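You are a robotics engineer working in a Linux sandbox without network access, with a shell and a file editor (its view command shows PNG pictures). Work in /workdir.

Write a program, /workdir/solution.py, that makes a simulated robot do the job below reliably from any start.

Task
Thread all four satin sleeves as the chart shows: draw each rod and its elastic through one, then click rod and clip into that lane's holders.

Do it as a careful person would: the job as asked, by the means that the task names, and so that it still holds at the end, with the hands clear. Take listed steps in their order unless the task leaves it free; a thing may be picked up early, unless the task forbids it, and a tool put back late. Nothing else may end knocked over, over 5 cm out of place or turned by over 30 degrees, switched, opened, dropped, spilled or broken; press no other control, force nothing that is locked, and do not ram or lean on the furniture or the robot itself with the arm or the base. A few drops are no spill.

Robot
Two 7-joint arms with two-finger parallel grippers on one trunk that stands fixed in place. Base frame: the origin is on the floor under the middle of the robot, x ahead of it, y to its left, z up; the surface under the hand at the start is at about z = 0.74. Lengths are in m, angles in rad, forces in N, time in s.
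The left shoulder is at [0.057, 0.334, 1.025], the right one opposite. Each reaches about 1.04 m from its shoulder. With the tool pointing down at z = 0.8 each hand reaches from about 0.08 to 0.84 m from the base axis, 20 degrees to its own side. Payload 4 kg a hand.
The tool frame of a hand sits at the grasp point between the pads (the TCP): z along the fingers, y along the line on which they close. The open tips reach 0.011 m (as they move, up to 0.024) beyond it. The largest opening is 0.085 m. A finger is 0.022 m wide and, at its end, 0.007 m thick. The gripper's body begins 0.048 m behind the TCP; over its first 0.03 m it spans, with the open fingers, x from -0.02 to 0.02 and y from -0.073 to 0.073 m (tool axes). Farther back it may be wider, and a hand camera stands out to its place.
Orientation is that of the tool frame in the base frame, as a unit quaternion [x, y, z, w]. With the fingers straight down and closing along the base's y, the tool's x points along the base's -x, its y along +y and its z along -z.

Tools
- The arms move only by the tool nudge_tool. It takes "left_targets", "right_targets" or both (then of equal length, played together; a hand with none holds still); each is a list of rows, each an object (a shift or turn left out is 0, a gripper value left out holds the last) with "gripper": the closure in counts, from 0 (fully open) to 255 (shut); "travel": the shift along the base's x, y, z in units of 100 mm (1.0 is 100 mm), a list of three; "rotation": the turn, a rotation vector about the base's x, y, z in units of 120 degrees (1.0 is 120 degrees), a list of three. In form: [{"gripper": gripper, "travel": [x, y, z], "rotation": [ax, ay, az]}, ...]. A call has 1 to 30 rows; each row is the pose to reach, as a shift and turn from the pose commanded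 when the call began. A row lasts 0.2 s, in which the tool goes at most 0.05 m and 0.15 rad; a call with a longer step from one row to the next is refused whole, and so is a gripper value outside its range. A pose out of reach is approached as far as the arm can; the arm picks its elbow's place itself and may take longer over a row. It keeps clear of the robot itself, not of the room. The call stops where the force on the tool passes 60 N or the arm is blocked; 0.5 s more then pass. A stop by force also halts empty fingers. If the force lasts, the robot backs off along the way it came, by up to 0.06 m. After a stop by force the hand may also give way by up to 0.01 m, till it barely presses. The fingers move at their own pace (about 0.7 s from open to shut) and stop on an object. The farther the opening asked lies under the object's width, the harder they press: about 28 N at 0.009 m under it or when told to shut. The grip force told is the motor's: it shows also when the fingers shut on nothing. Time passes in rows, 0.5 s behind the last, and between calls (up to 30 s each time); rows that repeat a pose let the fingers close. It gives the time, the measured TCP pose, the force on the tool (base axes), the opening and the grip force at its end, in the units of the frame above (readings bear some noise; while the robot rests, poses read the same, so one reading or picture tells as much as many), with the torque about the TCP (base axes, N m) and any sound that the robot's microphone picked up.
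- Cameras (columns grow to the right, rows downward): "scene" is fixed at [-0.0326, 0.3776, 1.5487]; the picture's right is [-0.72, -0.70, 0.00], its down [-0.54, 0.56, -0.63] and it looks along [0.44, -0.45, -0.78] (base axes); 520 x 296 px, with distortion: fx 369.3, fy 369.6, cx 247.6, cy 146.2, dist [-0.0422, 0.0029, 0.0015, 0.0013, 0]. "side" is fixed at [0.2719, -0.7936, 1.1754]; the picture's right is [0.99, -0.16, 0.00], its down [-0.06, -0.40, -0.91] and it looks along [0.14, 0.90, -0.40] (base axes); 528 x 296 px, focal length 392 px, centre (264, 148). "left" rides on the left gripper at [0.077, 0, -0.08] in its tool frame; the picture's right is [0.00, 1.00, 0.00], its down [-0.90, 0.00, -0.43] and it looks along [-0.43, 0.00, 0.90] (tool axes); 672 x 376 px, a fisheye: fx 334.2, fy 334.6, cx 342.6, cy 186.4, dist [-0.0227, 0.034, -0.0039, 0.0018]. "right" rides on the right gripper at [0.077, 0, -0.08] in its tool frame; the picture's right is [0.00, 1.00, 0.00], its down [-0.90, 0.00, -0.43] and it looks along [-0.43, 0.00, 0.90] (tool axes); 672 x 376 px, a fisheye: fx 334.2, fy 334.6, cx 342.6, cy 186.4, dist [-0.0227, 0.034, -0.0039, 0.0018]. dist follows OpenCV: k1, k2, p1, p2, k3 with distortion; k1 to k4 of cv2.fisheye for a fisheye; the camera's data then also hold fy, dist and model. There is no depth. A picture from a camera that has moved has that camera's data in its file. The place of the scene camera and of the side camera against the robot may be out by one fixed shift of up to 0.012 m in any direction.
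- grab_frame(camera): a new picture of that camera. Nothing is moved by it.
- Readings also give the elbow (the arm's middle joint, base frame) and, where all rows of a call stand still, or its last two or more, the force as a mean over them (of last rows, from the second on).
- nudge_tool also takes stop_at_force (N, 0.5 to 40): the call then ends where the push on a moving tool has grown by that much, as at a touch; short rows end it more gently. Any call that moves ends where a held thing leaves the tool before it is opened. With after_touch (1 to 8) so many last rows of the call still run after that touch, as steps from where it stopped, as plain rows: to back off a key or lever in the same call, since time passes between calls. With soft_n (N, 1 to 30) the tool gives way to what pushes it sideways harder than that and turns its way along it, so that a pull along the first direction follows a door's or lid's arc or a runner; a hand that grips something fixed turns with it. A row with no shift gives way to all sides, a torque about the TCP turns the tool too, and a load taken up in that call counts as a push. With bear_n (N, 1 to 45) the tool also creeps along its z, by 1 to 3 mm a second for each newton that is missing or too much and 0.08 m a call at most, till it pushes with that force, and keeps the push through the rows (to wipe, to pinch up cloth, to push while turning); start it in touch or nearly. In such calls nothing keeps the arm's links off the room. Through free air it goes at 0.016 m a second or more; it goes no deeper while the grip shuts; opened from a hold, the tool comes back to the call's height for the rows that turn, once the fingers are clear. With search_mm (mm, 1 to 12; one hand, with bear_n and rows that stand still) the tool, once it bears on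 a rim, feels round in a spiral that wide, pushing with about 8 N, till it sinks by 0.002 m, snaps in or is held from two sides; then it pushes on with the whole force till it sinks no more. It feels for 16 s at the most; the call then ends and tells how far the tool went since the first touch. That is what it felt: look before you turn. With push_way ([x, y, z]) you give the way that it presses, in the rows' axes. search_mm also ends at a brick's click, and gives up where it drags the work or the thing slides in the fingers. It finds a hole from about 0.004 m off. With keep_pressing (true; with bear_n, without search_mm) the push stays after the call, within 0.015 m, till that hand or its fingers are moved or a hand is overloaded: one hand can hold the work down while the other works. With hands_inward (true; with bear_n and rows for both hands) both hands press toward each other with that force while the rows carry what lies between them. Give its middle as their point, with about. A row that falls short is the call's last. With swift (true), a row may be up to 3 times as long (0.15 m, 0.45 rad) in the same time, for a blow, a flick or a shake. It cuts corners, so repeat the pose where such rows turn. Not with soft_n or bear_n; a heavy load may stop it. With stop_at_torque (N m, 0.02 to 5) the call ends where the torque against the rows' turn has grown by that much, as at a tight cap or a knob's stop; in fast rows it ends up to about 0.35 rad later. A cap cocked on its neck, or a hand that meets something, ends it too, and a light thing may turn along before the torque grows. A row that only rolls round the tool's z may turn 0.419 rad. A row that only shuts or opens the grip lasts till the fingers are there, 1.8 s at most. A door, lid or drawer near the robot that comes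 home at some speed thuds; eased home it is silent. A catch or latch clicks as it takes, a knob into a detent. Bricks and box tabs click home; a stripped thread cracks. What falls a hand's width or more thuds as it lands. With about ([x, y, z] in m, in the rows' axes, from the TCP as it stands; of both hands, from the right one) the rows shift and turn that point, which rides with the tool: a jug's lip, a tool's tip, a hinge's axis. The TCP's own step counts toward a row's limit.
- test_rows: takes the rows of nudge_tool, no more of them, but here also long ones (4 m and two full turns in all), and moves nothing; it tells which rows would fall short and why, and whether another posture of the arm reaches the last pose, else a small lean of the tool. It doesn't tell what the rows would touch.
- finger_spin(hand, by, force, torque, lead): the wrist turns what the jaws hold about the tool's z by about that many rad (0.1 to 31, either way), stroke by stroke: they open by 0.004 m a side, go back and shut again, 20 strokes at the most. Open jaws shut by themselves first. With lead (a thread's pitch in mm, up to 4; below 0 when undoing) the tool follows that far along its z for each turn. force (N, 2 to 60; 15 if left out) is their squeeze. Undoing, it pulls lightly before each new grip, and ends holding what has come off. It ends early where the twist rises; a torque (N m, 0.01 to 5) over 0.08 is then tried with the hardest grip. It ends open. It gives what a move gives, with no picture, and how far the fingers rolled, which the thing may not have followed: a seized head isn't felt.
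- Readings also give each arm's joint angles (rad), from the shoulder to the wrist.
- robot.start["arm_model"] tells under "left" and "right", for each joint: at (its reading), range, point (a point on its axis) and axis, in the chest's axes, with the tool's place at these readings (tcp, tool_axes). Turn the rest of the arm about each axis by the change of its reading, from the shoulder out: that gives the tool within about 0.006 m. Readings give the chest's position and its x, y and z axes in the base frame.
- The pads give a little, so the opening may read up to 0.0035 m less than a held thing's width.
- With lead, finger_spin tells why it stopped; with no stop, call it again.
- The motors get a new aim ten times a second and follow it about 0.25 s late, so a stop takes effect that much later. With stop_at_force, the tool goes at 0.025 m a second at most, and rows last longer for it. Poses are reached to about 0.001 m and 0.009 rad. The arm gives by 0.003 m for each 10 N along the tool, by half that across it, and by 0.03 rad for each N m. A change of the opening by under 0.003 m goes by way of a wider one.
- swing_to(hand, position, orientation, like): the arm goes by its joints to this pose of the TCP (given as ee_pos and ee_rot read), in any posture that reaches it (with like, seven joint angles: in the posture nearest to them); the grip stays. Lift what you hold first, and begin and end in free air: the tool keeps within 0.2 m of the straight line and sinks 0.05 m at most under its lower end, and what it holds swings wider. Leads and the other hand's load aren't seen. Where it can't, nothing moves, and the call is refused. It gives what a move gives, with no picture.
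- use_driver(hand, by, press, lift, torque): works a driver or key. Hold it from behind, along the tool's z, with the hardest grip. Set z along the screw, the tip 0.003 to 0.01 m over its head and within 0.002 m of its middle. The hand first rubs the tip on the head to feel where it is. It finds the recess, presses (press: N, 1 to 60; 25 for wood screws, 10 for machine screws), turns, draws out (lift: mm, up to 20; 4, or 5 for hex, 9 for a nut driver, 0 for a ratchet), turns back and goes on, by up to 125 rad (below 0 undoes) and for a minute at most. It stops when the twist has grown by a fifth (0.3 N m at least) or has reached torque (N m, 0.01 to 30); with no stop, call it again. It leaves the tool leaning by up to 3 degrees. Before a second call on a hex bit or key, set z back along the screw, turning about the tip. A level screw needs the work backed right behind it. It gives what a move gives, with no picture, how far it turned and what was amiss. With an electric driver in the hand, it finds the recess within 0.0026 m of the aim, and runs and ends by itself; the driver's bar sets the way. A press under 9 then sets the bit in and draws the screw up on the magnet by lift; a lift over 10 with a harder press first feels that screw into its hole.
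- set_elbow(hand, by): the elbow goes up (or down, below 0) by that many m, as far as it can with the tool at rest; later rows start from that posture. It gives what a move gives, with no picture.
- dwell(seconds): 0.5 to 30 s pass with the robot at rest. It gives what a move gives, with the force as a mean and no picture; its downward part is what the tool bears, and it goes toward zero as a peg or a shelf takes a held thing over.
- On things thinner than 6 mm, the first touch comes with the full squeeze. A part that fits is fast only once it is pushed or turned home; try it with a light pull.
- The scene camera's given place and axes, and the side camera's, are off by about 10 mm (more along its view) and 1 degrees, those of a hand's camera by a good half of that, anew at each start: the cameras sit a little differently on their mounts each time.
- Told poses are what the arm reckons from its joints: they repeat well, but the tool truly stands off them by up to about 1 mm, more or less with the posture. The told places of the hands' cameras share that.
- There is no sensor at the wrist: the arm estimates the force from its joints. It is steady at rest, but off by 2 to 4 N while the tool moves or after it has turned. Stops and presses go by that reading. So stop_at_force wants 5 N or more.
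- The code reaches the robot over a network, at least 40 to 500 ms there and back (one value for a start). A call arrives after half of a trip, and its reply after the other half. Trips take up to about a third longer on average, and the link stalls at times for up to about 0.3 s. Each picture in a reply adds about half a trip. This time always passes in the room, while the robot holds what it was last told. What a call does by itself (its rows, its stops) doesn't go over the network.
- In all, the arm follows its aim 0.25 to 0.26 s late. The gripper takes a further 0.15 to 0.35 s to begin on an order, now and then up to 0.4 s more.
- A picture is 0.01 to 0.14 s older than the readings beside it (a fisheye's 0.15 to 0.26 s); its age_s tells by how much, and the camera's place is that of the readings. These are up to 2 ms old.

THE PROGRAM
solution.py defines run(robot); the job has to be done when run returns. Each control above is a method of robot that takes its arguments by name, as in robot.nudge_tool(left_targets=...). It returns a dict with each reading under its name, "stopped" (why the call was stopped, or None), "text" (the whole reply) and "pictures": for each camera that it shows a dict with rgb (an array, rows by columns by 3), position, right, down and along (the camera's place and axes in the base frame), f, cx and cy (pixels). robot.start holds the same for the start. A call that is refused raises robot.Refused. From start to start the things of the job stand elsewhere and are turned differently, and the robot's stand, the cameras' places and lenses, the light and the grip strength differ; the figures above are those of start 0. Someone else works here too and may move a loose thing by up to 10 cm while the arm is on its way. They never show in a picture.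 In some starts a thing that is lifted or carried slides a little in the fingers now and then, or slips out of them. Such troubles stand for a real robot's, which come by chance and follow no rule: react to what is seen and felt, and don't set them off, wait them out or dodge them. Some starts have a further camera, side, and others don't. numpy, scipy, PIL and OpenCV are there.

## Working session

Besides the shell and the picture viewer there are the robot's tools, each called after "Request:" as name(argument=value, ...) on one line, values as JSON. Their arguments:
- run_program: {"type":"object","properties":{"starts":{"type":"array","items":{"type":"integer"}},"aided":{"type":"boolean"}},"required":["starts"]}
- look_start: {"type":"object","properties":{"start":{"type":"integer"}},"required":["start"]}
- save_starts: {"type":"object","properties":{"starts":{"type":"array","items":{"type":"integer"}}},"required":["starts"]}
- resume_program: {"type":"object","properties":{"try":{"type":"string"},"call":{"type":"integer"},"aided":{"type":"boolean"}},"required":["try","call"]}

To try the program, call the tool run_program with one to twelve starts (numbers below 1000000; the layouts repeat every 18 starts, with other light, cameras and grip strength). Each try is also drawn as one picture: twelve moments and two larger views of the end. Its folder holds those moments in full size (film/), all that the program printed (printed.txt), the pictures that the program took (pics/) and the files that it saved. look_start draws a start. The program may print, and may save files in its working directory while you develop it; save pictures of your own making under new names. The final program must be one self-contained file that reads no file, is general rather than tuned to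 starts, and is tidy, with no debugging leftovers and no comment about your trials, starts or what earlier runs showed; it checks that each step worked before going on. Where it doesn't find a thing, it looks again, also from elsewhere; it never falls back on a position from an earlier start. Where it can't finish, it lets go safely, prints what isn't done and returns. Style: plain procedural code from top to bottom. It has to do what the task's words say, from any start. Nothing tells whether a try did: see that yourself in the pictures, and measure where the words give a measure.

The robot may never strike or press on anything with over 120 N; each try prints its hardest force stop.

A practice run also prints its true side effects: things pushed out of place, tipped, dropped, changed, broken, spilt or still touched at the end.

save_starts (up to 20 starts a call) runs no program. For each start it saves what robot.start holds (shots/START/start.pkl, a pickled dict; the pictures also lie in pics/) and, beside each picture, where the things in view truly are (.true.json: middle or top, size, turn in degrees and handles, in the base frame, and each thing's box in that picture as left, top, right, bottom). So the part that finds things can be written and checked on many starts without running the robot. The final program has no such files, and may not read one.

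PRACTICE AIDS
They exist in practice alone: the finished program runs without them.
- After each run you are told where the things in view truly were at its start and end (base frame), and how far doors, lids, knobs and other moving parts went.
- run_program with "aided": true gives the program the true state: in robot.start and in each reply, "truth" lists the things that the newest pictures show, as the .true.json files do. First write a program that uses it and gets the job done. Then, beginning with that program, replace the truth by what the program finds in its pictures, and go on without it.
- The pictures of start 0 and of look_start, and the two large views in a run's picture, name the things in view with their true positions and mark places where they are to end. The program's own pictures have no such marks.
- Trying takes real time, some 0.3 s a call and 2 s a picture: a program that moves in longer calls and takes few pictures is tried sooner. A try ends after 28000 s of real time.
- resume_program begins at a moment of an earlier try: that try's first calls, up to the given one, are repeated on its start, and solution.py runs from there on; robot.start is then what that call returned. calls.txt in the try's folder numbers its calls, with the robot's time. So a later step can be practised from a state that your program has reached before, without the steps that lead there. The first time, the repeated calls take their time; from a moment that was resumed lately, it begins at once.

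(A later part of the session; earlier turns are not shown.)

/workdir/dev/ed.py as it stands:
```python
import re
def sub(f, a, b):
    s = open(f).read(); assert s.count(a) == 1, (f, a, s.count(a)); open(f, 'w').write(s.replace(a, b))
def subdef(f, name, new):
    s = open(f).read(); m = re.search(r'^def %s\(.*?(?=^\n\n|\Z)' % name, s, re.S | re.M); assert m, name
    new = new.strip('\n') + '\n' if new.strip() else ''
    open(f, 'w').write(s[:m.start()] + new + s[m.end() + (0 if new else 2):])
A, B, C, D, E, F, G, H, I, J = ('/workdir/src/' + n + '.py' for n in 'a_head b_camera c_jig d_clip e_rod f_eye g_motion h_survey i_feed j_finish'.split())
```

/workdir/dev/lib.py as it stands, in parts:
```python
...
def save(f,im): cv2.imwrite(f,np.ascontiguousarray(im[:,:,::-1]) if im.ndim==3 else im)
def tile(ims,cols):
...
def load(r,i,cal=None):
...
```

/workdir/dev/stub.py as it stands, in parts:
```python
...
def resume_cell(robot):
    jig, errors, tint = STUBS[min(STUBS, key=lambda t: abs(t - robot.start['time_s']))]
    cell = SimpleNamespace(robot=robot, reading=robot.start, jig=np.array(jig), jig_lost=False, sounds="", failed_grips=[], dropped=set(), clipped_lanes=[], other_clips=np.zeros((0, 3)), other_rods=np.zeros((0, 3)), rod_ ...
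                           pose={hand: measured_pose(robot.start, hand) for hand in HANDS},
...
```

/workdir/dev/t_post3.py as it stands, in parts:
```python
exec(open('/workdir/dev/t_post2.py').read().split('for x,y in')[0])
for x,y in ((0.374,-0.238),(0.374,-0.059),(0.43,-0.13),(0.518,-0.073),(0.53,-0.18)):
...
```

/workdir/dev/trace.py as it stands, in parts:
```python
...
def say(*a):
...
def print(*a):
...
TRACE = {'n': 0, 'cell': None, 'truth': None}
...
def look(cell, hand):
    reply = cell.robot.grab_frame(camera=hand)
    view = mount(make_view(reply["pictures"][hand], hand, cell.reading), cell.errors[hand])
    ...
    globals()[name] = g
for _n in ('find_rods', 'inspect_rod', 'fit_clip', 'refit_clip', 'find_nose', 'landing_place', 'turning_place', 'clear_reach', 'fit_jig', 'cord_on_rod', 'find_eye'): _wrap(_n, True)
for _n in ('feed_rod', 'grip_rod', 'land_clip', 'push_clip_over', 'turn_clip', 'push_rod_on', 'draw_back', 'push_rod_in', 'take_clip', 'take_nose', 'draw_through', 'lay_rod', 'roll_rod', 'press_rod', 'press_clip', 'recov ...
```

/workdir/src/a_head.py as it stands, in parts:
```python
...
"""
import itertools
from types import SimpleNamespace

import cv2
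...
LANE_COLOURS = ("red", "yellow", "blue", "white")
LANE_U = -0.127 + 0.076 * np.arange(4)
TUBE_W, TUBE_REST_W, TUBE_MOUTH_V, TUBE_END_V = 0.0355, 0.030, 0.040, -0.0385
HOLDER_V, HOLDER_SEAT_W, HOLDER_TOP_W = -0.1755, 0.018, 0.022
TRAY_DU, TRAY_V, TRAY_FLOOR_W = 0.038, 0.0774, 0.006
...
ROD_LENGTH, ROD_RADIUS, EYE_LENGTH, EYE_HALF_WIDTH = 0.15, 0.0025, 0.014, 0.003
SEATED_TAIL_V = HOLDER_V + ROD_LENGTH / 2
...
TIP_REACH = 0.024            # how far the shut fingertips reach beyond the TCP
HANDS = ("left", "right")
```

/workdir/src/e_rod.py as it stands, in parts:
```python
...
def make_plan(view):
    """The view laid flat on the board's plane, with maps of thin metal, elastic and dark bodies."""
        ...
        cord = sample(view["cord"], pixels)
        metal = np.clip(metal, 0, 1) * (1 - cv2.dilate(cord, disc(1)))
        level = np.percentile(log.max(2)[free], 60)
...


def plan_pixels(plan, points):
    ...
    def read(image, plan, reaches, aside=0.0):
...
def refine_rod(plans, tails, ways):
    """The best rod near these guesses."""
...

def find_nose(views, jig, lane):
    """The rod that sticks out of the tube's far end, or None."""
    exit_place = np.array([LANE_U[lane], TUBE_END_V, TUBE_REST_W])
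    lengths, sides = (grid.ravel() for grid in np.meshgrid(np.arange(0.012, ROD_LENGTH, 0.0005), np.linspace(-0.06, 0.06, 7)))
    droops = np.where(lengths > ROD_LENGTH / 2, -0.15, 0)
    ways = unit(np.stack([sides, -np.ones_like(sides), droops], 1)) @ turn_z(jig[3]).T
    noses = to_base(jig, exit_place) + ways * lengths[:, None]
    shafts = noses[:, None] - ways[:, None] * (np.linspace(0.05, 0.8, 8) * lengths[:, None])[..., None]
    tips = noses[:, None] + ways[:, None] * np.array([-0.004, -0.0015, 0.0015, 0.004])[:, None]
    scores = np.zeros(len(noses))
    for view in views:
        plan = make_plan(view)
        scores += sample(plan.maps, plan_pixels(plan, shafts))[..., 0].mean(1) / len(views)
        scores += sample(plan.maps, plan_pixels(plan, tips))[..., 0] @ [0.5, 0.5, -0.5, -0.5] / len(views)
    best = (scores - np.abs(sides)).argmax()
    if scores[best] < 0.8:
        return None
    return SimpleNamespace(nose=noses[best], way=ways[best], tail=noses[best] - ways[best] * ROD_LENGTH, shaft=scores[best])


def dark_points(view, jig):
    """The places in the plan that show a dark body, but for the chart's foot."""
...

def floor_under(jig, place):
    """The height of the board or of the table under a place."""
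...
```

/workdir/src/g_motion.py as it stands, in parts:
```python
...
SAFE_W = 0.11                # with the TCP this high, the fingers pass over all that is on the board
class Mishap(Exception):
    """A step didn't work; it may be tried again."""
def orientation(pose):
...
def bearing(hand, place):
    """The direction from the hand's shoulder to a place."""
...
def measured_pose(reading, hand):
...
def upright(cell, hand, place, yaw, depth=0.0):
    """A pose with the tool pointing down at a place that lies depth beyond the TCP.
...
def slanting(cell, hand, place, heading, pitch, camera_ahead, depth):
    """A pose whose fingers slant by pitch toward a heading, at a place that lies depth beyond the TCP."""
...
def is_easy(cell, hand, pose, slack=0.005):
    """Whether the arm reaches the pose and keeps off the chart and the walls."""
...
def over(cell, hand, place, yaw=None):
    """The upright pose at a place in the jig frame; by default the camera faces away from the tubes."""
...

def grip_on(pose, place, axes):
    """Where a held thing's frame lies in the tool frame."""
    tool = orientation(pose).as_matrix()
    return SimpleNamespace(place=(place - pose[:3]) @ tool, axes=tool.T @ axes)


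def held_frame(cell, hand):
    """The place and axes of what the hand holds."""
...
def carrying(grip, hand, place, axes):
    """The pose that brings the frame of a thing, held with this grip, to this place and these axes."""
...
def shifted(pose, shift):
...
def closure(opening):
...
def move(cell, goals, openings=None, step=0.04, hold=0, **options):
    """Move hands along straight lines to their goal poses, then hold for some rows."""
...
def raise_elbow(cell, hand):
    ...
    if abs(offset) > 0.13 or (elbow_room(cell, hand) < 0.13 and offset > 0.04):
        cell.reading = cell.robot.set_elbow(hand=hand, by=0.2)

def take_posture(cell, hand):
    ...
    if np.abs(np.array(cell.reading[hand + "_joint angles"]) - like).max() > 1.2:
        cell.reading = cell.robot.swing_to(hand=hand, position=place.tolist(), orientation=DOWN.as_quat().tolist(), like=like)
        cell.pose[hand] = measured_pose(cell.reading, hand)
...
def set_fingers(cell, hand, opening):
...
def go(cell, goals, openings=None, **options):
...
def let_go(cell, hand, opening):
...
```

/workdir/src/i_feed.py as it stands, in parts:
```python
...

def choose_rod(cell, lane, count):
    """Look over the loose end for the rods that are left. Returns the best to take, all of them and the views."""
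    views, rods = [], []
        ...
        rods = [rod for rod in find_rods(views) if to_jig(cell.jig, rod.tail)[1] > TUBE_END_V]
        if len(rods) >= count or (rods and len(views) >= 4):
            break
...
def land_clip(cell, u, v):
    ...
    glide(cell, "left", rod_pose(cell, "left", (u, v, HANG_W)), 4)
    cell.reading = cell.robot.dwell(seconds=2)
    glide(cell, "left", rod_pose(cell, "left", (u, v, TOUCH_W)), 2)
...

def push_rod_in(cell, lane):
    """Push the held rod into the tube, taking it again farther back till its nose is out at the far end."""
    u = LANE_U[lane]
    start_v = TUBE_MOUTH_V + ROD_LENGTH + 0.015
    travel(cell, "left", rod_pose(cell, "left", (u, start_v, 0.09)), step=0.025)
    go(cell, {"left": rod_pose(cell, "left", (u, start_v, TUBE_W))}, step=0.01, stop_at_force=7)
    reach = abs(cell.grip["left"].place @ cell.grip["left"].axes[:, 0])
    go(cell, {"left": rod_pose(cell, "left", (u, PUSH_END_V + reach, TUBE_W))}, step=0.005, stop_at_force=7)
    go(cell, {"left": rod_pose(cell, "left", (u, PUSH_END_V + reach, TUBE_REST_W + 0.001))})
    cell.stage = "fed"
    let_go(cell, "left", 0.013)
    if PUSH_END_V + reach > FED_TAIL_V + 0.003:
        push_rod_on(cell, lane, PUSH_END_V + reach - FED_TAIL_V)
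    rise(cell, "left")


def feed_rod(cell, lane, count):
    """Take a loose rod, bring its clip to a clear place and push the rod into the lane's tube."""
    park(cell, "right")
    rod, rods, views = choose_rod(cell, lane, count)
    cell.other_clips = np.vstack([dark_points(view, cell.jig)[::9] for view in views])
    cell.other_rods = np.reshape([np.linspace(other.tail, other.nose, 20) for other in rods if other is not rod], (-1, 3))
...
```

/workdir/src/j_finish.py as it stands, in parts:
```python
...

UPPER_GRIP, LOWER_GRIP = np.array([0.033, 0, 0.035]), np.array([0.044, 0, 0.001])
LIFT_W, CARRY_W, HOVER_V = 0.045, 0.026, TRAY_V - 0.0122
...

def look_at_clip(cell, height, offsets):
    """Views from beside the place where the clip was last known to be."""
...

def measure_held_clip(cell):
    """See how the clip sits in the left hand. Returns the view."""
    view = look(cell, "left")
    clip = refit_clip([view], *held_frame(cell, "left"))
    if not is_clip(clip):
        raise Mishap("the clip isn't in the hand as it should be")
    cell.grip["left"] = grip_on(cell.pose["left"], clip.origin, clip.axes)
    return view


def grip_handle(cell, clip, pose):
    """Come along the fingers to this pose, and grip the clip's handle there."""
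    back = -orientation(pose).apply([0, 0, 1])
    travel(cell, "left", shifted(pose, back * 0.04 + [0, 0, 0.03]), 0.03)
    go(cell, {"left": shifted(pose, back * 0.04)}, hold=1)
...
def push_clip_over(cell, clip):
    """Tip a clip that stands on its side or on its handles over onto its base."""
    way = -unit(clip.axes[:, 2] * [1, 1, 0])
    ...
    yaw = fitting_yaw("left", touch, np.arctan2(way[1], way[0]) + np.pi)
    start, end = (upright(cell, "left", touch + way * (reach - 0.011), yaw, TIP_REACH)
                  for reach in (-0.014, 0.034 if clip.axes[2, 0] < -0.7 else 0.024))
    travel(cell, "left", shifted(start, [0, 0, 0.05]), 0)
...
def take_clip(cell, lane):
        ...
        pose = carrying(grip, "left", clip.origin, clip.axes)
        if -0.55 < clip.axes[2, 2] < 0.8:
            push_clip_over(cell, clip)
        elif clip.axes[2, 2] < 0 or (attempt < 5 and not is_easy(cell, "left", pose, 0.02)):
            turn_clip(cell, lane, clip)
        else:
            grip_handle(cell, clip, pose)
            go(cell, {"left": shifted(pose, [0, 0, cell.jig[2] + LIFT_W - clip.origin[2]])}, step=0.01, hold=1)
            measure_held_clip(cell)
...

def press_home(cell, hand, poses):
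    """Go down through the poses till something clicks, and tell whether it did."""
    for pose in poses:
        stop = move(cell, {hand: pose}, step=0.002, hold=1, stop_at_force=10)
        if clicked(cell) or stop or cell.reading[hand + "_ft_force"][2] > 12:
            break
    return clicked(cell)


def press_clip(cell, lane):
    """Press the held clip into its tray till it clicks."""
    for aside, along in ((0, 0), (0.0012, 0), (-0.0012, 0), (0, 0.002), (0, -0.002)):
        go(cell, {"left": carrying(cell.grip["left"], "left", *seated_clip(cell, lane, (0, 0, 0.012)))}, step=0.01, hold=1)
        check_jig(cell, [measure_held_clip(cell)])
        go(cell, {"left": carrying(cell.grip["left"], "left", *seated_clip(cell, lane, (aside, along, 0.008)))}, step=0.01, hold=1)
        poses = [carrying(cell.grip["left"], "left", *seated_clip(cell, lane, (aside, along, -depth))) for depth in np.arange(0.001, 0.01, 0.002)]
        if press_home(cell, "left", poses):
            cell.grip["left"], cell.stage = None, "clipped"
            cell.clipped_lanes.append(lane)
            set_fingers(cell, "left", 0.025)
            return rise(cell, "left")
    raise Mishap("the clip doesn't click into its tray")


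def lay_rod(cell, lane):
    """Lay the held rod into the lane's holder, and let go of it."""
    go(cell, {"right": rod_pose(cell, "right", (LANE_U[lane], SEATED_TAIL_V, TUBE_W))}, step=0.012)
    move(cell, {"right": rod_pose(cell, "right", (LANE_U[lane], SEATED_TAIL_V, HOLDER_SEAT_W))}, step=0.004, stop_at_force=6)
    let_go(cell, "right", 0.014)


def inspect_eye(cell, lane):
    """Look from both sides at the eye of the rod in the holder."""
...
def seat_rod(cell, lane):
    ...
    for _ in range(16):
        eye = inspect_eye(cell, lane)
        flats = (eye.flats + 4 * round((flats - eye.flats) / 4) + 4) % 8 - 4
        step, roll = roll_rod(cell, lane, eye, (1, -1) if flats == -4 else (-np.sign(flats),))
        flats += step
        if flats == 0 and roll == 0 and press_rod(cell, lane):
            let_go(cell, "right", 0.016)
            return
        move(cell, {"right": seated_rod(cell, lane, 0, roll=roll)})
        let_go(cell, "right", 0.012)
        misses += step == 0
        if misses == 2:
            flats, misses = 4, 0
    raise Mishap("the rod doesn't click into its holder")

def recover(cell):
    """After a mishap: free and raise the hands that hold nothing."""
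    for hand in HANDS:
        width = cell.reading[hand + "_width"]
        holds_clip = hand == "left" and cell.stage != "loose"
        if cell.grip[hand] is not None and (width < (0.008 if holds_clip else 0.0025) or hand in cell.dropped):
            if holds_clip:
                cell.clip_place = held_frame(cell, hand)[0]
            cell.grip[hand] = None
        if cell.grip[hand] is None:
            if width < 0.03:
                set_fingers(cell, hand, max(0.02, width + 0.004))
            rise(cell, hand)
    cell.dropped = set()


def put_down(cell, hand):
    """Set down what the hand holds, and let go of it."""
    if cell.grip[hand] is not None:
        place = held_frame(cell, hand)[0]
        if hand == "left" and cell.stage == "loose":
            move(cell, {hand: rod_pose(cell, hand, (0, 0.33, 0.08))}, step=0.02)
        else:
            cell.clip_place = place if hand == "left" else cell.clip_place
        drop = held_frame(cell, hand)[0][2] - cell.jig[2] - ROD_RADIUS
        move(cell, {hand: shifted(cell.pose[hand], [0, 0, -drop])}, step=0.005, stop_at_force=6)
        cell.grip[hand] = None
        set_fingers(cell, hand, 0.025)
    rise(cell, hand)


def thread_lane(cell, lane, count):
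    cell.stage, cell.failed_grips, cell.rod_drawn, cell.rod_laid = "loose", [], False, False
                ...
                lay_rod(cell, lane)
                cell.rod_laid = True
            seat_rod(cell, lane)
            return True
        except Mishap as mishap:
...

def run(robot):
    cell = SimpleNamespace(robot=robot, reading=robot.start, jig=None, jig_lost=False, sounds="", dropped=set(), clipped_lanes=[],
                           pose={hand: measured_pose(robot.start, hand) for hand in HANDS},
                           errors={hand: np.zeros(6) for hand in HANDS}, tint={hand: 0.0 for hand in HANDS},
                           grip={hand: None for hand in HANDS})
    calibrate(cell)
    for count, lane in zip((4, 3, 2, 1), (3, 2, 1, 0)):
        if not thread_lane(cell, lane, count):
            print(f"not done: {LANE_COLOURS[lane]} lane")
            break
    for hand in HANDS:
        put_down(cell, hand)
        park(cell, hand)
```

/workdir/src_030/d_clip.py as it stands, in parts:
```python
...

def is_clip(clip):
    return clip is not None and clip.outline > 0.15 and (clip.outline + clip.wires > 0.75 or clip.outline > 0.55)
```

```bash
cd /workdir; rm -rf src_033; cp -r src src_033; cat > /tmp/e1.py <<'E'
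import sys; sys.path.insert(0,'/workdir/dev')
from ed import *
sub(A,"import itertools\n","import itertools\nimport re\n")
subdef(G,'play','''
def act(cell, control, **arguments):
    """Use one of the robot's controls. Notes its readings, and whether the last thing heard was a holder taking hold."""
    try:
        reply = control(**arguments)
    except cell.robot.Refused as refusal:
        raise Mishap(f"refused: {refusal}") from None
    cell.reading = {**cell.reading, **reply}
    for sound in re.findall("snap|click|pop", " ".join(re.findall("heard:.*", reply["text"]))):
        cell.clicked = sound != "pop"
    cell.dropped |= {hand for hand in HANDS if f"({hand} hand): the held thing left" in reply["text"]}
    return reply


def play(cell, paths, openings=None, **options):
    """Play lists of poses of equal length, one for each moving hand. Returns why it stopped, or None."""
    count = len(next(iter(paths.values())))
    for first in range(0, count, 20):
        arguments = {}
        for hand, path in paths.items():
            origin = cell.pose[hand]
            turns = [(orientation(pose) * orientation(origin).inv()).as_rotvec() for pose in path[first:first + 20]]
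            rows = [{"travel": ((pose - origin)[:3] * 10).tolist(), "rotation": (turn / np.radians(120)).tolist()}
                    for pose, turn in zip(path[first:], turns)]
            if openings and hand in openings:
                rows[0]["gripper"] = closure(openings[hand])
            arguments[hand + "_targets"] = rows
        reply = act(cell, cell.robot.nudge_tool, **arguments, **options)
        stop = reply["stopped"] or ("out of reach" if "out of reach" in reply["text"] else None)
        for hand, path in paths.items():
            cell.pose[hand] = measured_pose(reply, hand) if stop else path[first:first + 20][-1].copy()
        if stop:
            return stop
    return None
''')
sub(G,"cell.reading = cell.robot.set_elbow(hand=hand, by=0.2)","act(cell, cell.robot.set_elbow, hand=hand, by=0.2)")
sub(G,"cell.reading = cell.robot.swing_to(hand=hand,","act(cell, cell.robot.swing_to, hand=hand,")
sub(G,"reply = cell.robot.grab_frame(camera=hand)","reply = act(cell, cell.robot.grab_frame, camera=hand)")
sub(I,"cell.reading = cell.robot.dwell(seconds=2)","act(cell, cell.robot.dwell, seconds=2)")
sub('/workdir/dev/trace.py',"reply = cell.robot.grab_frame(camera=hand)","reply = act(cell, cell.robot.grab_frame, camera=hand)\n    if TRACE['n'] == 0 or 'heard' in reply['text']: say('GRAB', sorted(reply), repr(reply['text'][:300]))")

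subdef(I,'push_rod_in','''
def push_rod_in(cell, lane):
    """Push the held rod into the tube, taking it again farther back till its nose is out at the far end."""
    u = LANE_U[lane]
    start_v = TUBE_MOUTH_V + ROD_LENGTH + 0.015
    end_v = PUSH_END_V + abs(cell.grip["left"].place @ cell.grip["left"].axes[:, 0])
    travel(cell, "left", rod_pose(cell, "left", (u, start_v, 0.09)), step=0.025)
    go(cell, {"left": rod_pose(cell, "left", (u, start_v, TUBE_W))}, step=0.01, stop_at_force=7)
    stop = move(cell, {"left": rod_pose(cell, "left", (u, end_v, TUBE_W))}, step=0.005, stop_at_force=7)
    if stop and holds_on(cell, "left"):
        move(cell, {"left": rod_pose(cell, "left", (u, start_v + 0.015, TUBE_W))}, step=0.01)
        raise Mishap("the rod doesn't go into the tube")
    cell.stage = "fed"
    if stop:
        raise Mishap(stop)
    go(cell, {"left": rod_pose(cell, "left", (u, end_v, TUBE_REST_W + 0.001))})
    let_go(cell, "left", 0.013)
    if end_v > FED_TAIL_V + 0.003:
        push_rod_on(cell, lane, end_v - FED_TAIL_V)
    rise(cell, "left")
''')
sub(G,'''def grip_on(pose, place, axes):
    """Where a held thing's frame lies in the tool frame."""
    tool = orientation(pose).as_matrix()
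    return SimpleNamespace(place=(place - pose[:3]) @ tool, axes=tool.T @ axes)
''','''def grip_on(pose, place, axes, thing="rod"):
    """What is held, and where its frame lies in the tool frame."""
    tool = orientation(pose).as_matrix()
    return SimpleNamespace(thing=thing, place=(place - pose[:3]) @ tool, axes=tool.T @ axes)


def holds_on(cell, hand):
    """Whether the fingers still have what they gripped."""
    least = 0.0025 if cell.grip[hand].thing == "rod" else 0.008
    return hand not in cell.dropped and cell.reading[hand + "_width"] > least
''')

sub(J,"UPPER_GRIP, LOWER_GRIP = np.array([0.033, 0, 0.035]), np.array([0.044, 0, 0.001])",
"UPPER_GRIP, LOWER_GRIP, BODY_GRIP = np.array([[0.033, 0, 0.035], [0.044, 0, 0.001], [0.012, 0, 0.008]])\nHANDLE_WIDTH, BODY_WIDTH = 0.0125, 0.04")
subdef(J,'measure_held_clip','''
def measure_held_clip(cell):
    """See how the clip sits in the left hand, and return the view. One view tells little along its line of sight."""
    view = look(cell, "left")
    origin, axes = held_frame(cell, "left")
    clip = refit_clip([view], origin, axes)
    if not holds_on(cell, "left"):
        raise Mishap("the clip has slipped from the fingers")
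    if is_clip(clip):
        sight = unit(clip.middle - view["place"])
        depth = np.clip((origin + axes @ CLIP_MIDDLE - clip.middle) @ sight, -0.006, 0.006)
        cell.grip["left"] = grip_on(cell.pose["left"], clip.origin + 0.8 * depth * sight, clip.axes, "clip")
    return view
''')
subdef(J,'grip_handle','''
def grip_clip(cell, clip, pose, width):
    """Come along the fingers to this pose, and grip a part of the clip that is this wide."""
    back = -orientation(pose).apply([0, 0, 1])
    travel(cell, "left", shifted(pose, back * 0.04 + [0, 0, 0.03]), width + 0.018)
    go(cell, {"left": shifted(pose, back * 0.04)}, hold=1)
    check = refit_clip([look(cell, "left")], clip.origin, clip.axes)
    if check.outline + check.wires < 0.4 or (is_clip(check) and np.linalg.norm((check.middle - clip.middle)[:2]) > 0.006):
        raise Mishap("the clip has been moved")
    go(cell, {"left": pose}, step=0.005, stop_at_force=7)
    if abs(set_fingers(cell, "left", 0) - width) > 0.0035:
        raise Mishap("the fingers didn't close on the clip")
    cell.grip["left"] = grip_on(cell.pose["left"], clip.origin, clip.axes, "clip")
''')
sub(J,'"""Tip a clip that stands on its side or on its handles over onto its base."""','"""Tip a clip that stands on its side over onto its base."""')
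sub(J,'''    start, end = (upright(cell, "left", touch + way * (reach - 0.011), yaw, TIP_REACH)
                  for reach in (-0.014, 0.034 if clip.axes[2, 0] < -0.7 else 0.024))''',
'''    start, end = (upright(cell, "left", touch + way * (reach - 0.011), yaw, TIP_REACH) for reach in (-0.014, 0.024))''')
subdef(J,'turn_clip','''
def set_clip_down(cell):
    """Lower the held clip till it touches, and let go of it."""
    origin, axes = held_frame(cell, "left")
    drop = (origin + np.vstack([CLIP_CORNERS, CLIP_WIRES]) @ axes.T)[:, 2].min() - floor_under(cell.jig, origin) - 0.002
    move(cell, {"left": shifted(cell.pose["left"], [0, 0, -drop])}, step=0.006, stop_at_force=6)
    cell.clip_place = held_frame(cell, "left")[0]
    let_go(cell, "left", cell.reading["left_width"] + 0.022)


def turn_clip(cell, lane, clip):
    """Take the clip by what is uppermost, and set it down the right way.

    A clip that is overturned, or stands on its handles, is tipped so far that it sinks onto its base; the wrist then
    lies on the side away from the wall. Where the hand has no room for that, the clip is only turned to face the tubes.
    """
    stances = [(0, True, False), (0, False, False)]
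    if is_standing(clip):
        part, width, front = BODY_GRIP, BODY_WIDTH, clip.axes[:, 2]
        stances.insert(0, (0, True, True))
    elif clip.axes[2, 2] < 0:
        part, width, front = LOWER_GRIP, HANDLE_WIDTH, -clip.axes[:, 0]
        stances.insert(0, (0.5, False, True))
    else:
        part, width, front = UPPER_GRIP, HANDLE_WIDTH, -clip.axes[:, 0]
    hold = clip.origin + clip.axes @ part
    for pitch, camera_ahead, tipping in stances:
        pose = slanting(cell, "left", hold, np.arctan2(front[1], front[0]), pitch, camera_ahead, 0.014)
        if is_easy(cell, "left", pose):
            break
    grip_clip(cell, clip, pose, width)
    place = turning_place(cell, lane, hold)
    if tipping:
        above = slanting(cell, "left", place, bearing("left", place) + 1.75, 1.12, True, 0.014)
    else:
        above = slanting(cell, "left", place, cell.jig[3] - np.pi / 2, 0, camera_ahead, 0.014)
    go(cell, {"left": shifted(pose, [0, 0, place[2] - hold[2]])}, step=0.015)
    swivel(cell, "left", above, step=0.015)
    set_clip_down(cell)
''')
sub(D,'''def is_clip(clip):''','''def is_standing(clip):
    """Whether the clip stands on the ends of its handles, mouth up."""
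    return clip.axes[2, 0] < -0.8


def is_clip(clip):''')
sub(J,'''        if -0.55 < clip.axes[2, 2] < 0.8:
            push_clip_over(cell, clip)
        elif clip.axes[2, 2] < 0 or (attempt < 5 and not is_easy(cell, "left", pose, 0.02)):
            turn_clip(cell, lane, clip)
        else:
            grip_handle(cell, clip, pose)
''','''        if -0.55 < clip.axes[2, 2] < 0.8 and not is_standing(clip):
            push_clip_over(cell, clip)
        elif clip.axes[2, 2] < 0.8 or (attempt < 5 and not is_easy(cell, "left", pose, 0.02)):
            turn_clip(cell, lane, clip)
        else:
            grip_clip(cell, clip, pose, HANDLE_WIDTH)
''')
subdef(J,'clicked','')
subdef(J,'press_home','''
def press_home(cell, hand, poses):
    """Go down through the poses till something clicks, and tell whether it did."""
    for pose in poses:
        stop = move(cell, {hand: pose}, step=0.002, hold=1, stop_at_force=10)
        if cell.clicked or stop or cell.reading[hand + "_ft_force"][2] > 9:
            break
    return cell.clicked
''')
open('/tmp/ok','w')
E
python /tmp/e1.py; grep -n "heard: snap" runs/033_start*/log.txt | grep " r \[" | sed 's/.*F \[\(.*\)\] w.*/\1/' | awk -F, '{print int($3)}' | sort -n | uniq -c | tr '\n' ';'; for s in 2 12 7; do sed -n '/^> press_rod/,/^>/p' runs/033_start$s/log.txt | grep " r \[" | head -4 | cut -c1-130; done
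```

```text
      1 -3;      1 -1;      8 0;      9 1;     11 2;      6 3;      4 4;      3 5;   . 169.0 r [101.0, -210.1, 38.1] [-89.0, 0.0, 0.0] F [-2.8, -2.7, -1.0] w 0.0048 e -0.24  
   . 170.1 r [101.6, -210.1, 35.2] [-89.0, -1.0, -0.0] F [2.3, 1.2, 1.5] w 0.0048 e -0.23  ['heard: snap']
   . 171.7 r [101.0, -209.5, 35.1] [-89.0, -1.0, -0.0] F [2.0, 1.1, -0.2] w 0.016 e -0.23  
   . 172.8 r [100.5, -209.5, 60.4] [-89.0, -1.0, -0.0] F [2.5, 2.5, 0.9] w 0.016 e -0.23  
   . 191.4 r [100.9, -210.9, 37.7] [-90.0, 0.0, 0.0] F [0.8, 0.6, 0.0] w 0.0048 e -0.27  
   . 192.7 r [101.1, -210.5, 34.9] [-90.0, -1.0, 0.0] F [-0.6, -2.5, 0.3] w 0.0048 e -0.26  ['heard: snap']
   . 194.2 r [101.3, -210.0, 34.9] [-90.0, -1.0, 0.0] F [-0.3, -1.5, 0.0] w 0.0161 e -0.26  
   . 195.5 r [101.0, -209.9, 60.6] [-90.0, -1.0, 0.0] F [0.1, -0.7, -1.0] w 0.0161 e -0.26  
   . 279.2 r [100.7, -209.1, 37.7] [-91.0, 0.0, 0.0] F [1.0, 0.7, 0.2] w 0.0048 e -0.23  
   . 280.9 r [100.8, -208.3, 36.5] [-91.0, -1.0, 0.0] F [-0.8, -0.5, 1.6] w 0.0048 e -0.22  ['heard: snap']
   . 282.8 r [100.8, -208.2, 35.3] [-91.0, -1.0, 0.0] F [-0.5, 0.5, -0.5] w 0.016 e -0.22  
   . 284.4 r [100.5, -207.6, 59.9] [-91.0, -1.0, 0.0] F [-0.7, -0.4, -1.5] w 0.016 e -0.22  
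```

```bash
cd /workdir; cat > /tmp/e2.py <<'E'
import sys; sys.path.insert(0,'/workdir/dev')
from ed import *
sub(E,"metal = np.clip(metal, 0, 1) * (1 - cv2.dilate(cord, disc(1)))","metal = np.clip(metal, 0, 1) * (1 - cv2.dilate(cord, disc(1))) * (1 - sample(view[\"painted\"], pixels))")
sub(E,'''def dark_points(view, jig):''','''def find_drawn_rod(views, jig, lane):
    """The rod that has been drawn out of the lane's tube, wherever its elastic lets it lie, or None."""
    middles = RANDOM.uniform((-0.05, -0.22, ROD_RADIUS), (0.05, -0.09, HOLDER_TOP_W), (30000, 3)) + [LANE_U[lane], 0, 0]
    ways = unit(RANDOM.normal((0, -1, 0), (0.25, 0, 0.08), middles.shape))
    rod = refine_rod([make_plan(view) for view in views], to_base(jig, middles - ways * ROD_LENGTH / 2), ways @ turn_z(jig[3]).T)
    (tail_u, tail_v, _), (_, nose_v, _) = to_jig(jig, [rod.tail, rod.nose])
    return rod if rod.shaft > 0.3 and abs(tail_u - LANE_U[lane]) < 0.06 and nose_v < tail_v else None


def dark_points(view, jig):''')
subdef(J,'take_nose','''
def withdraw_rod(cell, lane):
    """Pull the rod back out of the tube by its clip, so as to begin the lane anew."""
    for along, height in ((0.2, 0.06), (0.41, 0.05), (0.25, 0.05)):
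        go(cell, {"left": carrying_clip(cell, lane, (-0.04, along, height))}, step=0.01, stop_at_force=7)
    set_clip_down(cell)
    cell.stage = "loose"


def take_nose(cell, lane):
    """Grip the rod near its nose at the far end of the tube. A rod that is out of the tube is taken where it lies."""
    u = LANE_U[lane]
    if cell.stage == "fed" and (cell.rod_drawn or to_jig(cell.jig, held_frame(cell, "left")[0])[1] < 0.18):
        go(cell, {"left": shifted(cell.pose["left"], [0, 0, 0.02])}, step=0.01)
        move(cell, {"left": carrying_clip(cell, lane, (-0.02, 0.22 if cell.rod_drawn else 0.13, 0.06))}, step=0.005, stop_at_force=6)
    rod = None
    if cell.stage == "fed":
        views = look_from(cell, "right", [over(cell, "right", (u + side, -0.125, 0.11)) for side in (0.04, -0.045)], 0.085)
        check_jig(cell, views)
        rod = find_nose(views, cell.jig, lane)
    if rod is None and cell.rod_drawn:
        places = [(np.clip(u + side, -0.17, 0.15), -0.17, 0.13) for side in (-0.08, 0, 0.08)]
        rod = find_drawn_rod(look_from(cell, "right", [over(cell, "right", place) for place in places], 0.085), cell.jig, lane)
    if rod is None:
        cell.nose_missed += 1
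        raise Mishap("the rod's nose isn't to be seen")
    out = TUBE_END_V - to_jig(cell.jig, rod.nose)[1]
    grip_rod(cell, "right", rod, ROD_LENGTH - np.clip(out - 0.0155, 0.002, 0.04 if out < ROD_LENGTH else 0.02))
    tail_w = to_jig(cell.jig, rod.tail)[2]
    if out > ROD_LENGTH and tail_w < TUBE_REST_W:
        go(cell, {"right": shifted(cell.pose["right"], [0, 0, TUBE_W - tail_w])}, step=0.01)
''')
sub(J,'''def look_at_clip(cell, height, offsets):''','''def carrying_clip(cell, lane, shift):
    """The pose that holds the clip level, shifted from its seat in the lane's tray."""
    return carrying(cell.grip["left"], "left", *seated_clip(cell, lane, shift))


def look_at_clip(cell, height, offsets):''')
subdef(J,'draw_back','')
subdef(J,'press_clip','''
def press_clip(cell, lane):
    """Press the held clip into its tray till it clicks. If it won't, it is set down to be taken afresh."""
    cell.clicked = False
    for aside, along in ((0, 0), (0, 0.0022), (0, -0.0022), (0.0011, 0.001), (-0.0011, 0.001)):
        go(cell, {"left": carrying_clip(cell, lane, (0, 0, 0.012))}, step=0.01, hold=1)
        check_jig(cell, [measure_held_clip(cell)])
        go(cell, {"left": carrying_clip(cell, lane, (aside, along, 0.008))}, step=0.01, hold=1)
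        if press_home(cell, "left", [carrying_clip(cell, lane, (aside, along, -depth)) for depth in np.arange(0.001, 0.01, 0.002)]):
            cell.grip["left"], cell.stage = None, "clipped"
            cell.clipped_lanes.append(lane)
            set_fingers(cell, "left", 0.025)
            rise(cell, "left")
            if not cell.clicked:
                cell.stage, cell.clip_place = "fed", seated_clip(cell, cell.clipped_lanes.pop())[0]
                raise Mishap("the clip has come out of its tray again")
            cell.clicked = False
            return
    for shift in ((0, 0, 0.025), (-TRAY_DU, 0.045, 0.025)):
        go(cell, {"left": carrying_clip(cell, lane, shift)}, step=0.01)
    set_clip_down(cell)
    raise Mishap("the clip doesn't click into its tray")
''')
sub(J,'''        eye = inspect_eye(cell, lane)
        flats =''','''        eye = inspect_eye(cell, lane)
        if cell.clicked and abs(eye.tail_v - SEATED_TAIL_V) < 0.004:
            return
        flats =''')
sub(J,'''            let_go(cell, "right", 0.016)
            return
        move(cell, {"right": seated_rod(cell, lane, 0, roll=roll)})
        let_go(cell, "right", 0.012)
''','''            let_go(cell, "right", 0.016)
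            if cell.clicked:
                return
        else:
            move(cell, {"right": seated_rod(cell, lane, 0, roll=roll)})
            let_go(cell, "right", 0.012)
''')
subdef(J,'recover','''
def recover(cell):
    """After a mishap: free and raise the hands that hold nothing."""
    for hand in HANDS:
        if cell.grip[hand] is not None and not holds_on(cell, hand):
            if cell.grip[hand].thing == "clip":
                cell.clip_place = held_frame(cell, hand)[0]
            cell.grip[hand] = None
        if cell.grip[hand] is None:
            width = cell.reading[hand + "_width"]
            if width < 0.05:
                set_fingers(cell, hand, max(0.02, width + 0.006))
            move(cell, {hand: shifted(cell.pose[hand], [0, 0, max(0, cell.jig[2] + SAFE_W - cell.pose[hand][2])])}, step=0.02)
    cell.dropped = set()
''')
subdef(J,'put_down','''
def put_down(cell, hand):
    """Set down what the hand holds, let go of it and raise the hand."""
    if cell.grip[hand] is not None and cell.grip[hand].thing == "clip":
        set_clip_down(cell)
    elif cell.grip[hand] is not None:
        if hand == "left":
            move(cell, {hand: rod_pose(cell, hand, (0, 0.33, 0.08))}, step=0.02)
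        drop = held_frame(cell, hand)[0][2] - cell.jig[2] - ROD_RADIUS
        move(cell, {hand: shifted(cell.pose[hand], [0, 0, -drop])}, step=0.005, stop_at_force=6)
        let_go(cell, hand, 0.02)
    rise(cell, hand)
''')
subdef(J,'thread_lane','''
def advance_lane(cell, lane):
    """Do the lane's steps from the stage that it has reached."""
    if cell.jig_lost:
        for hand in HANDS:
            put_down(cell, hand)
        locate_jig(cell)
        cell.jig_lost = False
    if cell.stage == "fed" and cell.grip["left"] is not None and cell.nose_missed > 1:
        withdraw_rod(cell, lane)
    if cell.stage == "loose":
        cell.rod_drawn, cell.rod_laid, cell.nose_missed = False, False, 0
        put_down(cell, "left")
        feed_rod(cell, lane)
    if cell.stage == "fed" and cell.grip["left"] is None:
        take_clip(cell, lane)
    if cell.grip["right"] is None and not cell.rod_laid:
        take_nose(cell, lane)
    if cell.stage == "fed":
        draw_through(cell, lane)
        press_clip(cell, lane)
    if cell.grip["right"] is not None:
        lay_rod(cell, lane)
    seat_rod(cell, lane)


def thread_lane(cell, lane):
    """Thread one sleeve, going on after mishaps. Tells whether it is done."""
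    cell.stage, cell.failed_grips = "loose", []
    for _ in range(12):
        try:
            advance_lane(cell, lane)
            return True
        except Mishap as mishap:
            print(f"{LANE_COLOURS[lane]} lane: {mishap}")
            recover(cell)
    return False
''')
sub(J,'''    let_go(cell, "right", 0.014)
''','''    cell.rod_laid = True
    let_go(cell, "right", 0.014)
''')
subdef(J,'run','''
def run(robot):
    cell = SimpleNamespace(robot=robot, reading=robot.start, clicked=False, dropped=set(), clipped_lanes=[],
                           jig=None, jig_lost=False,
                           pose={hand: measured_pose(robot.start, hand) for hand in HANDS},
                           errors={hand: np.zeros(6) for hand in HANDS}, tint={hand: 0.0 for hand in HANDS},
                           grip={hand: None for hand in HANDS})
    lanes_left = [3, 2, 1, 0]
    try:
        calibrate(cell)
        while lanes_left and thread_lane(cell, lanes_left[0]):
            lanes_left.pop(0)
        for hand in HANDS:
            put_down(cell, hand)
            park(cell, hand)
    except Mishap as mishap:
        print(f"stopping: {mishap}")
    for lane in lanes_left:
        print(f"not done: the {LANE_COLOURS[lane]} lane")
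''')
sub(I,"def feed_rod(cell, lane, count):","def feed_rod(cell, lane):")
sub(I,"choose_rod(cell, lane, count)\n    cell","choose_rod(cell, lane)\n    cell")
sub(I,"def choose_rod(cell, lane, count):","def choose_rod(cell, lane):")
sub(I,"if len(rods) >= count or","if len(rods) >= len(LANE_U) - len(cell.clipped_lanes) or")
T='/workdir/dev/trace.py'
sub(T,"'find_nose', ","'find_nose', 'find_drawn_rod', ")
sub(T,"'draw_back', ","'withdraw_rod', ")
sub('/workdir/dev/stub.py','sounds="",','clicked=False, nose_missed=0,')
E
python /tmp/e2.py; cat dev/lib.py | head -40; cat dev/build.sh; dev/build.sh; python -c "import solution"; grep -n "grip_handle\|cell.sounds\|clicked(" src/*.py
```

```text
import glob,pickle,json,time,sys,os
for _f in sorted(glob.glob('/workdir/src/[a-y]_*.py')):
    exec(compile(open(_f).read(),_f,'exec'))
def save(f,im): cv2.imwrite(f,np.ascontiguousarray(im[:,:,::-1]) if im.ndim==3 else im)
def tile(ims,cols):
    H=max(i.shape[0] for i in ims);W=max(i.shape[1] for i in ims)
    ims=[cv2.copyMakeBorder(i,0,H-i.shape[0]+2,0,W-i.shape[1]+2,0) for i in ims]
    while len(ims)%cols: ims.append(np.zeros_like(ims[0]))
    return np.vstack([np.hstack(ims[i:i+cols]) for i in range(0,len(ims),cols)])
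def label(im,t):
    im=np.ascontiguousarray(im); cv2.putText(im,str(t),(4,18),0,0.6,(255,0,0),2); return im
def load(r,i,cal=None):
    v=pickle.load(open(f'{r}/v{i:03d}.pkl','rb'))
    v['log']=np.log(cv2.GaussianBlur(v["rgb"].astype(np.float32), (0, 0), 0.7) + 8)
    if cal is not None: mount(v,cal[v['hand']])
    v['free']=free_mask(v)
    if v.get('jig') is not None: mark_colours(v,v['jig'],v.get('tint',-0.08))
    return v
SURVEY={s:(f'runs/011_start{s}' if s in (1,3,5,6,10,13,16,17) else f'runs/009_start{s}' if s in (2,8,14) else f'runs/010_start{s}') for s in range(18)}
def survey(s,ids=range(23)):
    r=SURVEY[s]
    if not os.path.exists(r+'/cal.pk'):
        V=[load(r,i) for i in range(9)]
        for v in V: mount(v,np.zeros(6))
        j=find_jig(V[:2]); z={h:np.zeros(6) for h in HANDS}
        j1,e,sh1=fit_jig(V[:2],j,z,(12,6,3),True); j2,e,sh=fit_jig(V,j1,e,(6,3,2),True)
        pickle.dump((j2,e),open(r+'/cal.pk','wb'))
    j,e=pickle.load(open(r+'/cal.pk','rb'))
    T=json.load(open(f'shots/{s}/pics/000_scene.true.json'))['things']
    tint=camera_tint(load(r,6,e),j); V=[load(r,i,e) for i in ids]
    for v in V: mark_colours(v,j,tint)
    return j,V,T
def mosaic(j,V,ur=(-0.22,0.25),vr=(0.03,0.47),step=0.0008):
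    U,W=np.meshgrid(np.arange(*ur,step),np.arange(*vr,step),indexing='ij')
    H=np.where((abs(U)<0.167)&(abs(W)<0.36),0.002,-0.010)
    P=to_base(j,np.stack([U,W,H],-1)); best=np.zeros(U.shape); out=np.zeros(U.shape+(3,),np.uint8)
    for v in V:
        px=project(v,P); d=P-v['place']; q=sample(v['free'],px)*(-d[...,2])/np.linalg.norm(d,axis=-1)**3
        m=q>best; best[m]=q[m]; out[m]=sample(v['rgb'],px)[m]
    return out
#!/bin/bash
# build.sh main.py : development build with tracing
cd /workdir; cat src/[a-y]_*.py dev/trace.py "$@" > solution.py; python -c "import ast;ast.parse(open('/workdir/solution.py').read())"
```

```bash
cd /workdir; cat > dev/t_nose.py <<'E'
exec(open('/workdir/dev/lib.py').read())
import re
from multiprocessing import Pool
def one(a):
    r,ids,lane=a
    V=[load(r,i) for i in ids]; j=V[0]['jig']
    rod=find_nose(V,j,lane)
    T=[t for t in V[1]['truth'] or [] if t['name']=='jig rod']
    C=[to_jig(j,t['centre']) for t in T]; C=[c for c in C if abs(c[0]-LANE_U[lane])<0.01 and c[2]>0.02]
    true=(C[0][1]-0.075)*1000 if C else None
    return lane,r[5:],None if rod is None else round(rod.shaft,2), None if rod is None else round(to_jig(j,rod.nose)[1]*1000), true and round(true)
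jobs=[]
for f in sorted(glob.glob('runs/03[023]_start*/log.txt')):
    L=open(f).read().split('\n')
    for i,l in enumerate(L):
        if l.startswith('> take_nose'):
            ids=[int(m.group(1)) for x in L[i:i+8] for m in [re.search(r'view (\d+) right',x)] if m][:2]
            if len(ids)==2: jobs.append((os.path.dirname(f),ids,int(l[-1])))
R=Pool(4).map(one,jobs)
for lane in range(4):
    ok=[x for x in R if x[0]==lane and x[4] is not None and x[4]<-50]
    print(lane,len(ok),'scores',sorted([x[2] or 0 for x in ok])[:8],'err',np.percentile([x[3]-x[4] for x in ok if x[3]],[0,50,100]))
print([x for x in R if (x[4] is None or x[4]>=-50) and x[2]], sum(x[4] is None for x in R))
E
nproc; time python dev/t_nose.py
```

```text
2
0 18 scores [np.float64(1.7), np.float64(1.7), np.float64(1.71), np.float64(1.76), np.float64(1.77), np.float64(1.78), np.float64(1.78), np.float64(1.79)] err [-1.  0.  2.]
1 20 scores [np.float64(1.7), np.float64(1.74), np.float64(1.74), np.float64(1.76), np.float64(1.77), np.float64(1.77), np.float64(1.77), np.float64(1.77)] err [-1.  1.  2.]
2 28 scores [0, 0, np.float64(0.82), np.float64(0.96), np.float64(0.96), np.float64(0.98), np.float64(1.15), np.float64(1.19)] err [  0.   1. 100.]
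3 22 scores [np.float64(1.12), np.float64(1.23), np.float64(1.28), np.float64(1.28), np.float64(1.29), np.float64(1.32), np.float64(1.34), np.float64(1.34)] err [0. 1. 3.]
[(0, '030_start2', np.float64(0.92), -50, -48), (0, '030_start2', np.float64(0.81), -51, -47), (0, '030_start2', np.float64(0.82), -51, -47)] 7
real	0m22.379s
user	0m40.423s
sys	0m2.812s
```

```bash
cd /workdir; cat >> dev/t_nose.py <<'E'
print([x for x in R if x[0]==2 and x[4] is not None and (x[2] or 0)<1.25])
print([ (j[0],j[1]) for j,x in zip(jobs,R) if x[0]==2 and x[4] is not None and (x[2] or 0)<1.0])
E
python dev/t_nose.py | tail -2 | sed 's/np.float64//g'
```

```text
[(2, '030_start3', None, None, -181), (2, '030_start3', None, None, -149), (2, '030_start3', (0.96), -50, -150), (2, '030_start3', (0.96), -50, -150), (2, '030_start3', (0.82), -50, -150), (2, '030_start3', (0.98), -50, -150), (2, '032_start4', (1.21), -64, -67), (2, '032_start6', (1.24), -70, -70), (2, '032_start9', (1.22), -67, -67), (2, '033_start14', (1.19), -68, -70), (2, '033_start15', (1.19), -67, -68), (2, '033_start17', (1.22), -67, -68), (2, '033_start4', (1.15), -64, -66), (2, '033_start7', (1.22), -68, -68)]
[('runs/030_start3', [55, 56]), ('runs/030_start3', [65, 66]), ('runs/030_start3', [68, 69]), ('runs/030_start3', [71, 72]), ('runs/030_start3', [74, 75]), ('runs/030_start3', [77, 78])]
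```

```bash
cd /workdir; sed -i 's/np.arange(0.012, ROD_LENGTH, 0.0005)/np.arange(0.017, ROD_LENGTH, 0.0005)/' src/e_rod.py; python dev/t_nose.py | tail -3 | sed 's/np.float64//g' | cut -c1-420; cat > /tmp/t.py <<'E'
exec(open('/workdir/dev/lib.py').read())
for ids in ([55,56],[65,66],[77,78]):
    V=[load('runs/030_start3',i) for i in ids]; j=V[0]['jig']
    t=time.time(); rod=find_drawn_rod(V,j,2)
    print(rod and ((to_jig(j,[rod.tail,rod.nose])*1000).round().tolist(),rod.shaft,rod.ends),[((to_jig(j,t['centre'])*1000).round().tolist(),t['yaw']) for t in V[1]['truth'] if t['name']=='jig rod' and to_jig(j,t['centre'])[1]<0],time.time()-t)
save('v/m.png',tile([load('runs/030_start3',i)['rgb'] for i in (55,56,65,66)],2))
E
python /tmp/t.py
```

```text
[] 7
[(2, '030_start3', None, None, -181), (2, '030_start3', None, None, -149), (2, '030_start3', None, None, -150), (2, '030_start3', None, None, -150), (2, '030_start3', None, None, -150), (2, '030_start3', None, None, -150), (2, '032_start4', (1.21), -64, -67), (2, '032_start6', (1.24), -70, -70), (2, '032_start9', (1.22), -67, -67), (2, '033_start14', (1.19), -68, -70), (2, '033_start15', (1.19), -67, -68), (2, '033_s
[('runs/030_start3', [55, 56]), ('runs/030_start3', [65, 66]), ('runs/030_start3', [68, 69]), ('runs/030_start3', [71, 72]), ('runs/030_start3', [74, 75]), ('runs/030_start3', [77, 78])]
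None [([26.0, -106.0, 21.0], -90.0), ([103.0, -175.0, 19.0], -91.0)] 0.7140579223632812
None [([33.0, -74.0, 21.0], -82.0), ([102.0, -174.0, 19.0], -91.0)] 0.7160565853118896
None [([32.0, -75.0, 21.0], -82.0), ([101.0, -175.0, 19.0], -91.0)] 0.7245969772338867
```

View /workdir/v/m.png

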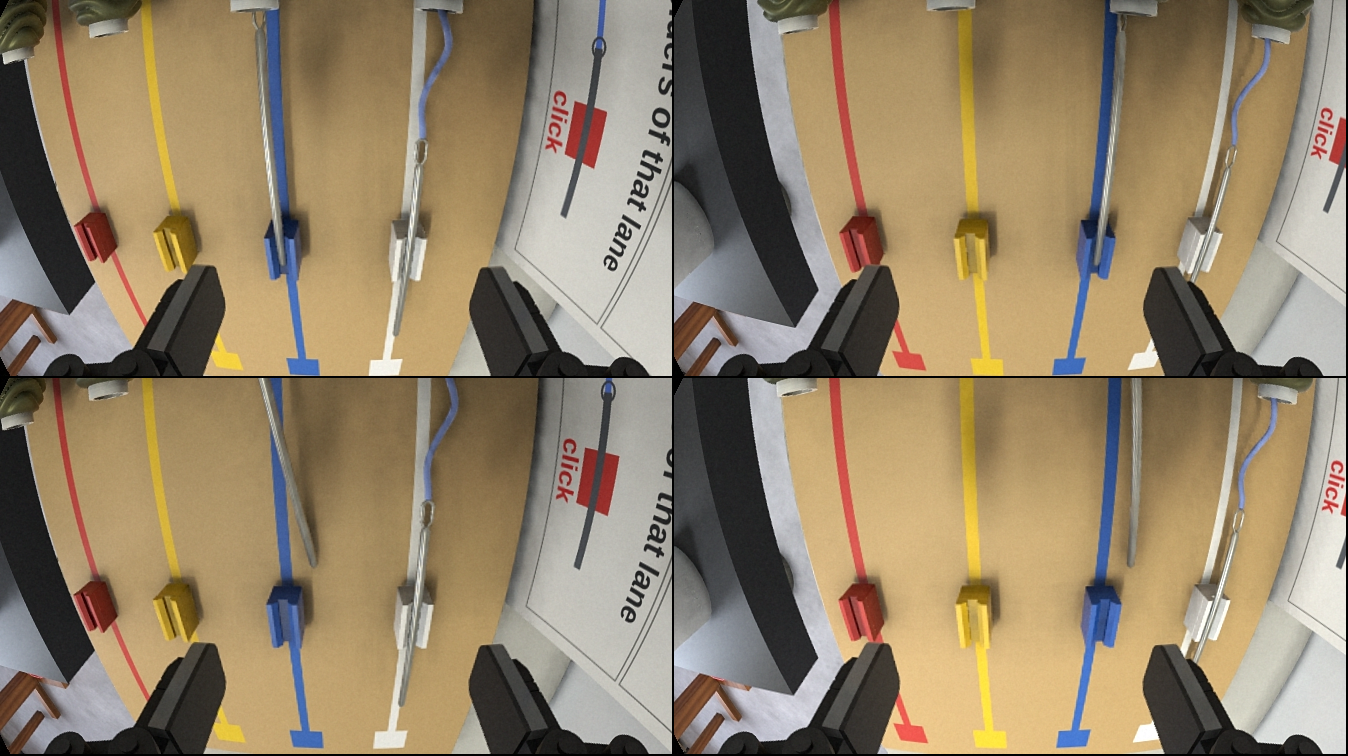

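```bash
cd /workdir; cat > /tmp/e3.py <<'E'
import sys; sys.path.insert(0,'/workdir/dev')
from ed import *
subdef(E,'find_nose','''
def find_nose(views, jig, lane):
    """The rod that sticks out of the tube's far end, or None. A rod that is more than half out droops."""
    level = itertools.product(np.arange(0.017, 0.08, 0.0005), np.linspace(-0.06, 0.06, 7), [0], [0])
    drooping = itertools.product(np.arange(0.07, ROD_LENGTH, 0.001), np.linspace(-0.2, 0.2, 21), np.linspace(-0.3, -0.06, 7), (-0.004, 0, 0.004))
    lengths, sides, droops, offsets = np.array([*level, *drooping]).T
    ways = unit(np.stack([sides, -np.ones_like(sides), droops], 1)) @ turn_z(jig[3]).T
    noses = to_base(jig, np.outer(offsets, [1, 0, 0]) + [LANE_U[lane], TUBE_END_V, TUBE_REST_W]) + ways * lengths[:, None]
    shafts = noses[:, None] - ways[:, None] * (np.linspace(0.05, 0.8, 8) * lengths[:, None])[..., None]
    tips = noses[:, None] + ways[:, None] * np.array([-0.004, -0.0015, 0.0015, 0.004])[:, None]
    scores = np.zeros(len(noses))
    for view in views:
        plan = make_plan(view)
        scores += sample(plan.maps, plan_pixels(plan, shafts))[..., 0].mean(1) / len(views)
        scores += sample(plan.maps, plan_pixels(plan, tips))[..., 0] @ [0.5, 0.5, -0.5, -0.5] / len(views)
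    best = (scores - 0.7 * np.abs(sides) - (noses[:, 2] < jig[2])).argmax()
    if scores[best] < 0.85:
        return None
    return SimpleNamespace(nose=noses[best], way=ways[best], tail=noses[best] - ways[best] * ROD_LENGTH, shaft=scores[best])
''')
E
python /tmp/e3.py; python dev/t_nose.py | sed 's/np.float64//g' | cut -c1-520 | head -6
```

```text
0 18 scores [(1.7), (1.7), (1.71), (1.76), (1.77), (1.78), (1.78), (1.79)] err [-1.  0.  2.]
1 20 scores [(1.7), (1.74), (1.74), (1.76), (1.77), (1.77), (1.77), (1.77)] err [-1.  1.  2.]
2 28 scores [(0.88), (1.15), (1.19), (1.19), (1.21), (1.22), (1.22), (1.22)] err [ 0.  1. 16.]
3 22 scores [(1.12), (1.23), (1.28), (1.28), (1.3), (1.32), (1.34), (1.36)] err [0. 1. 3.]
[] 7
[(2, '030_start3', (0.88), -165, -181), (2, '032_start4', (1.21), -64, -67), (2, '032_start6', (1.24), -70, -70), (2, '032_start9', (1.22), -67, -67), (2, '033_start14', (1.19), -68, -70), (2, '033_start15', (1.19), -67, -68), (2, '033_start17', (1.22), -67, -68), (2, '033_start4', (1.15), -64, -66), (2, '033_start7', (1.22), -67, -68)]
```

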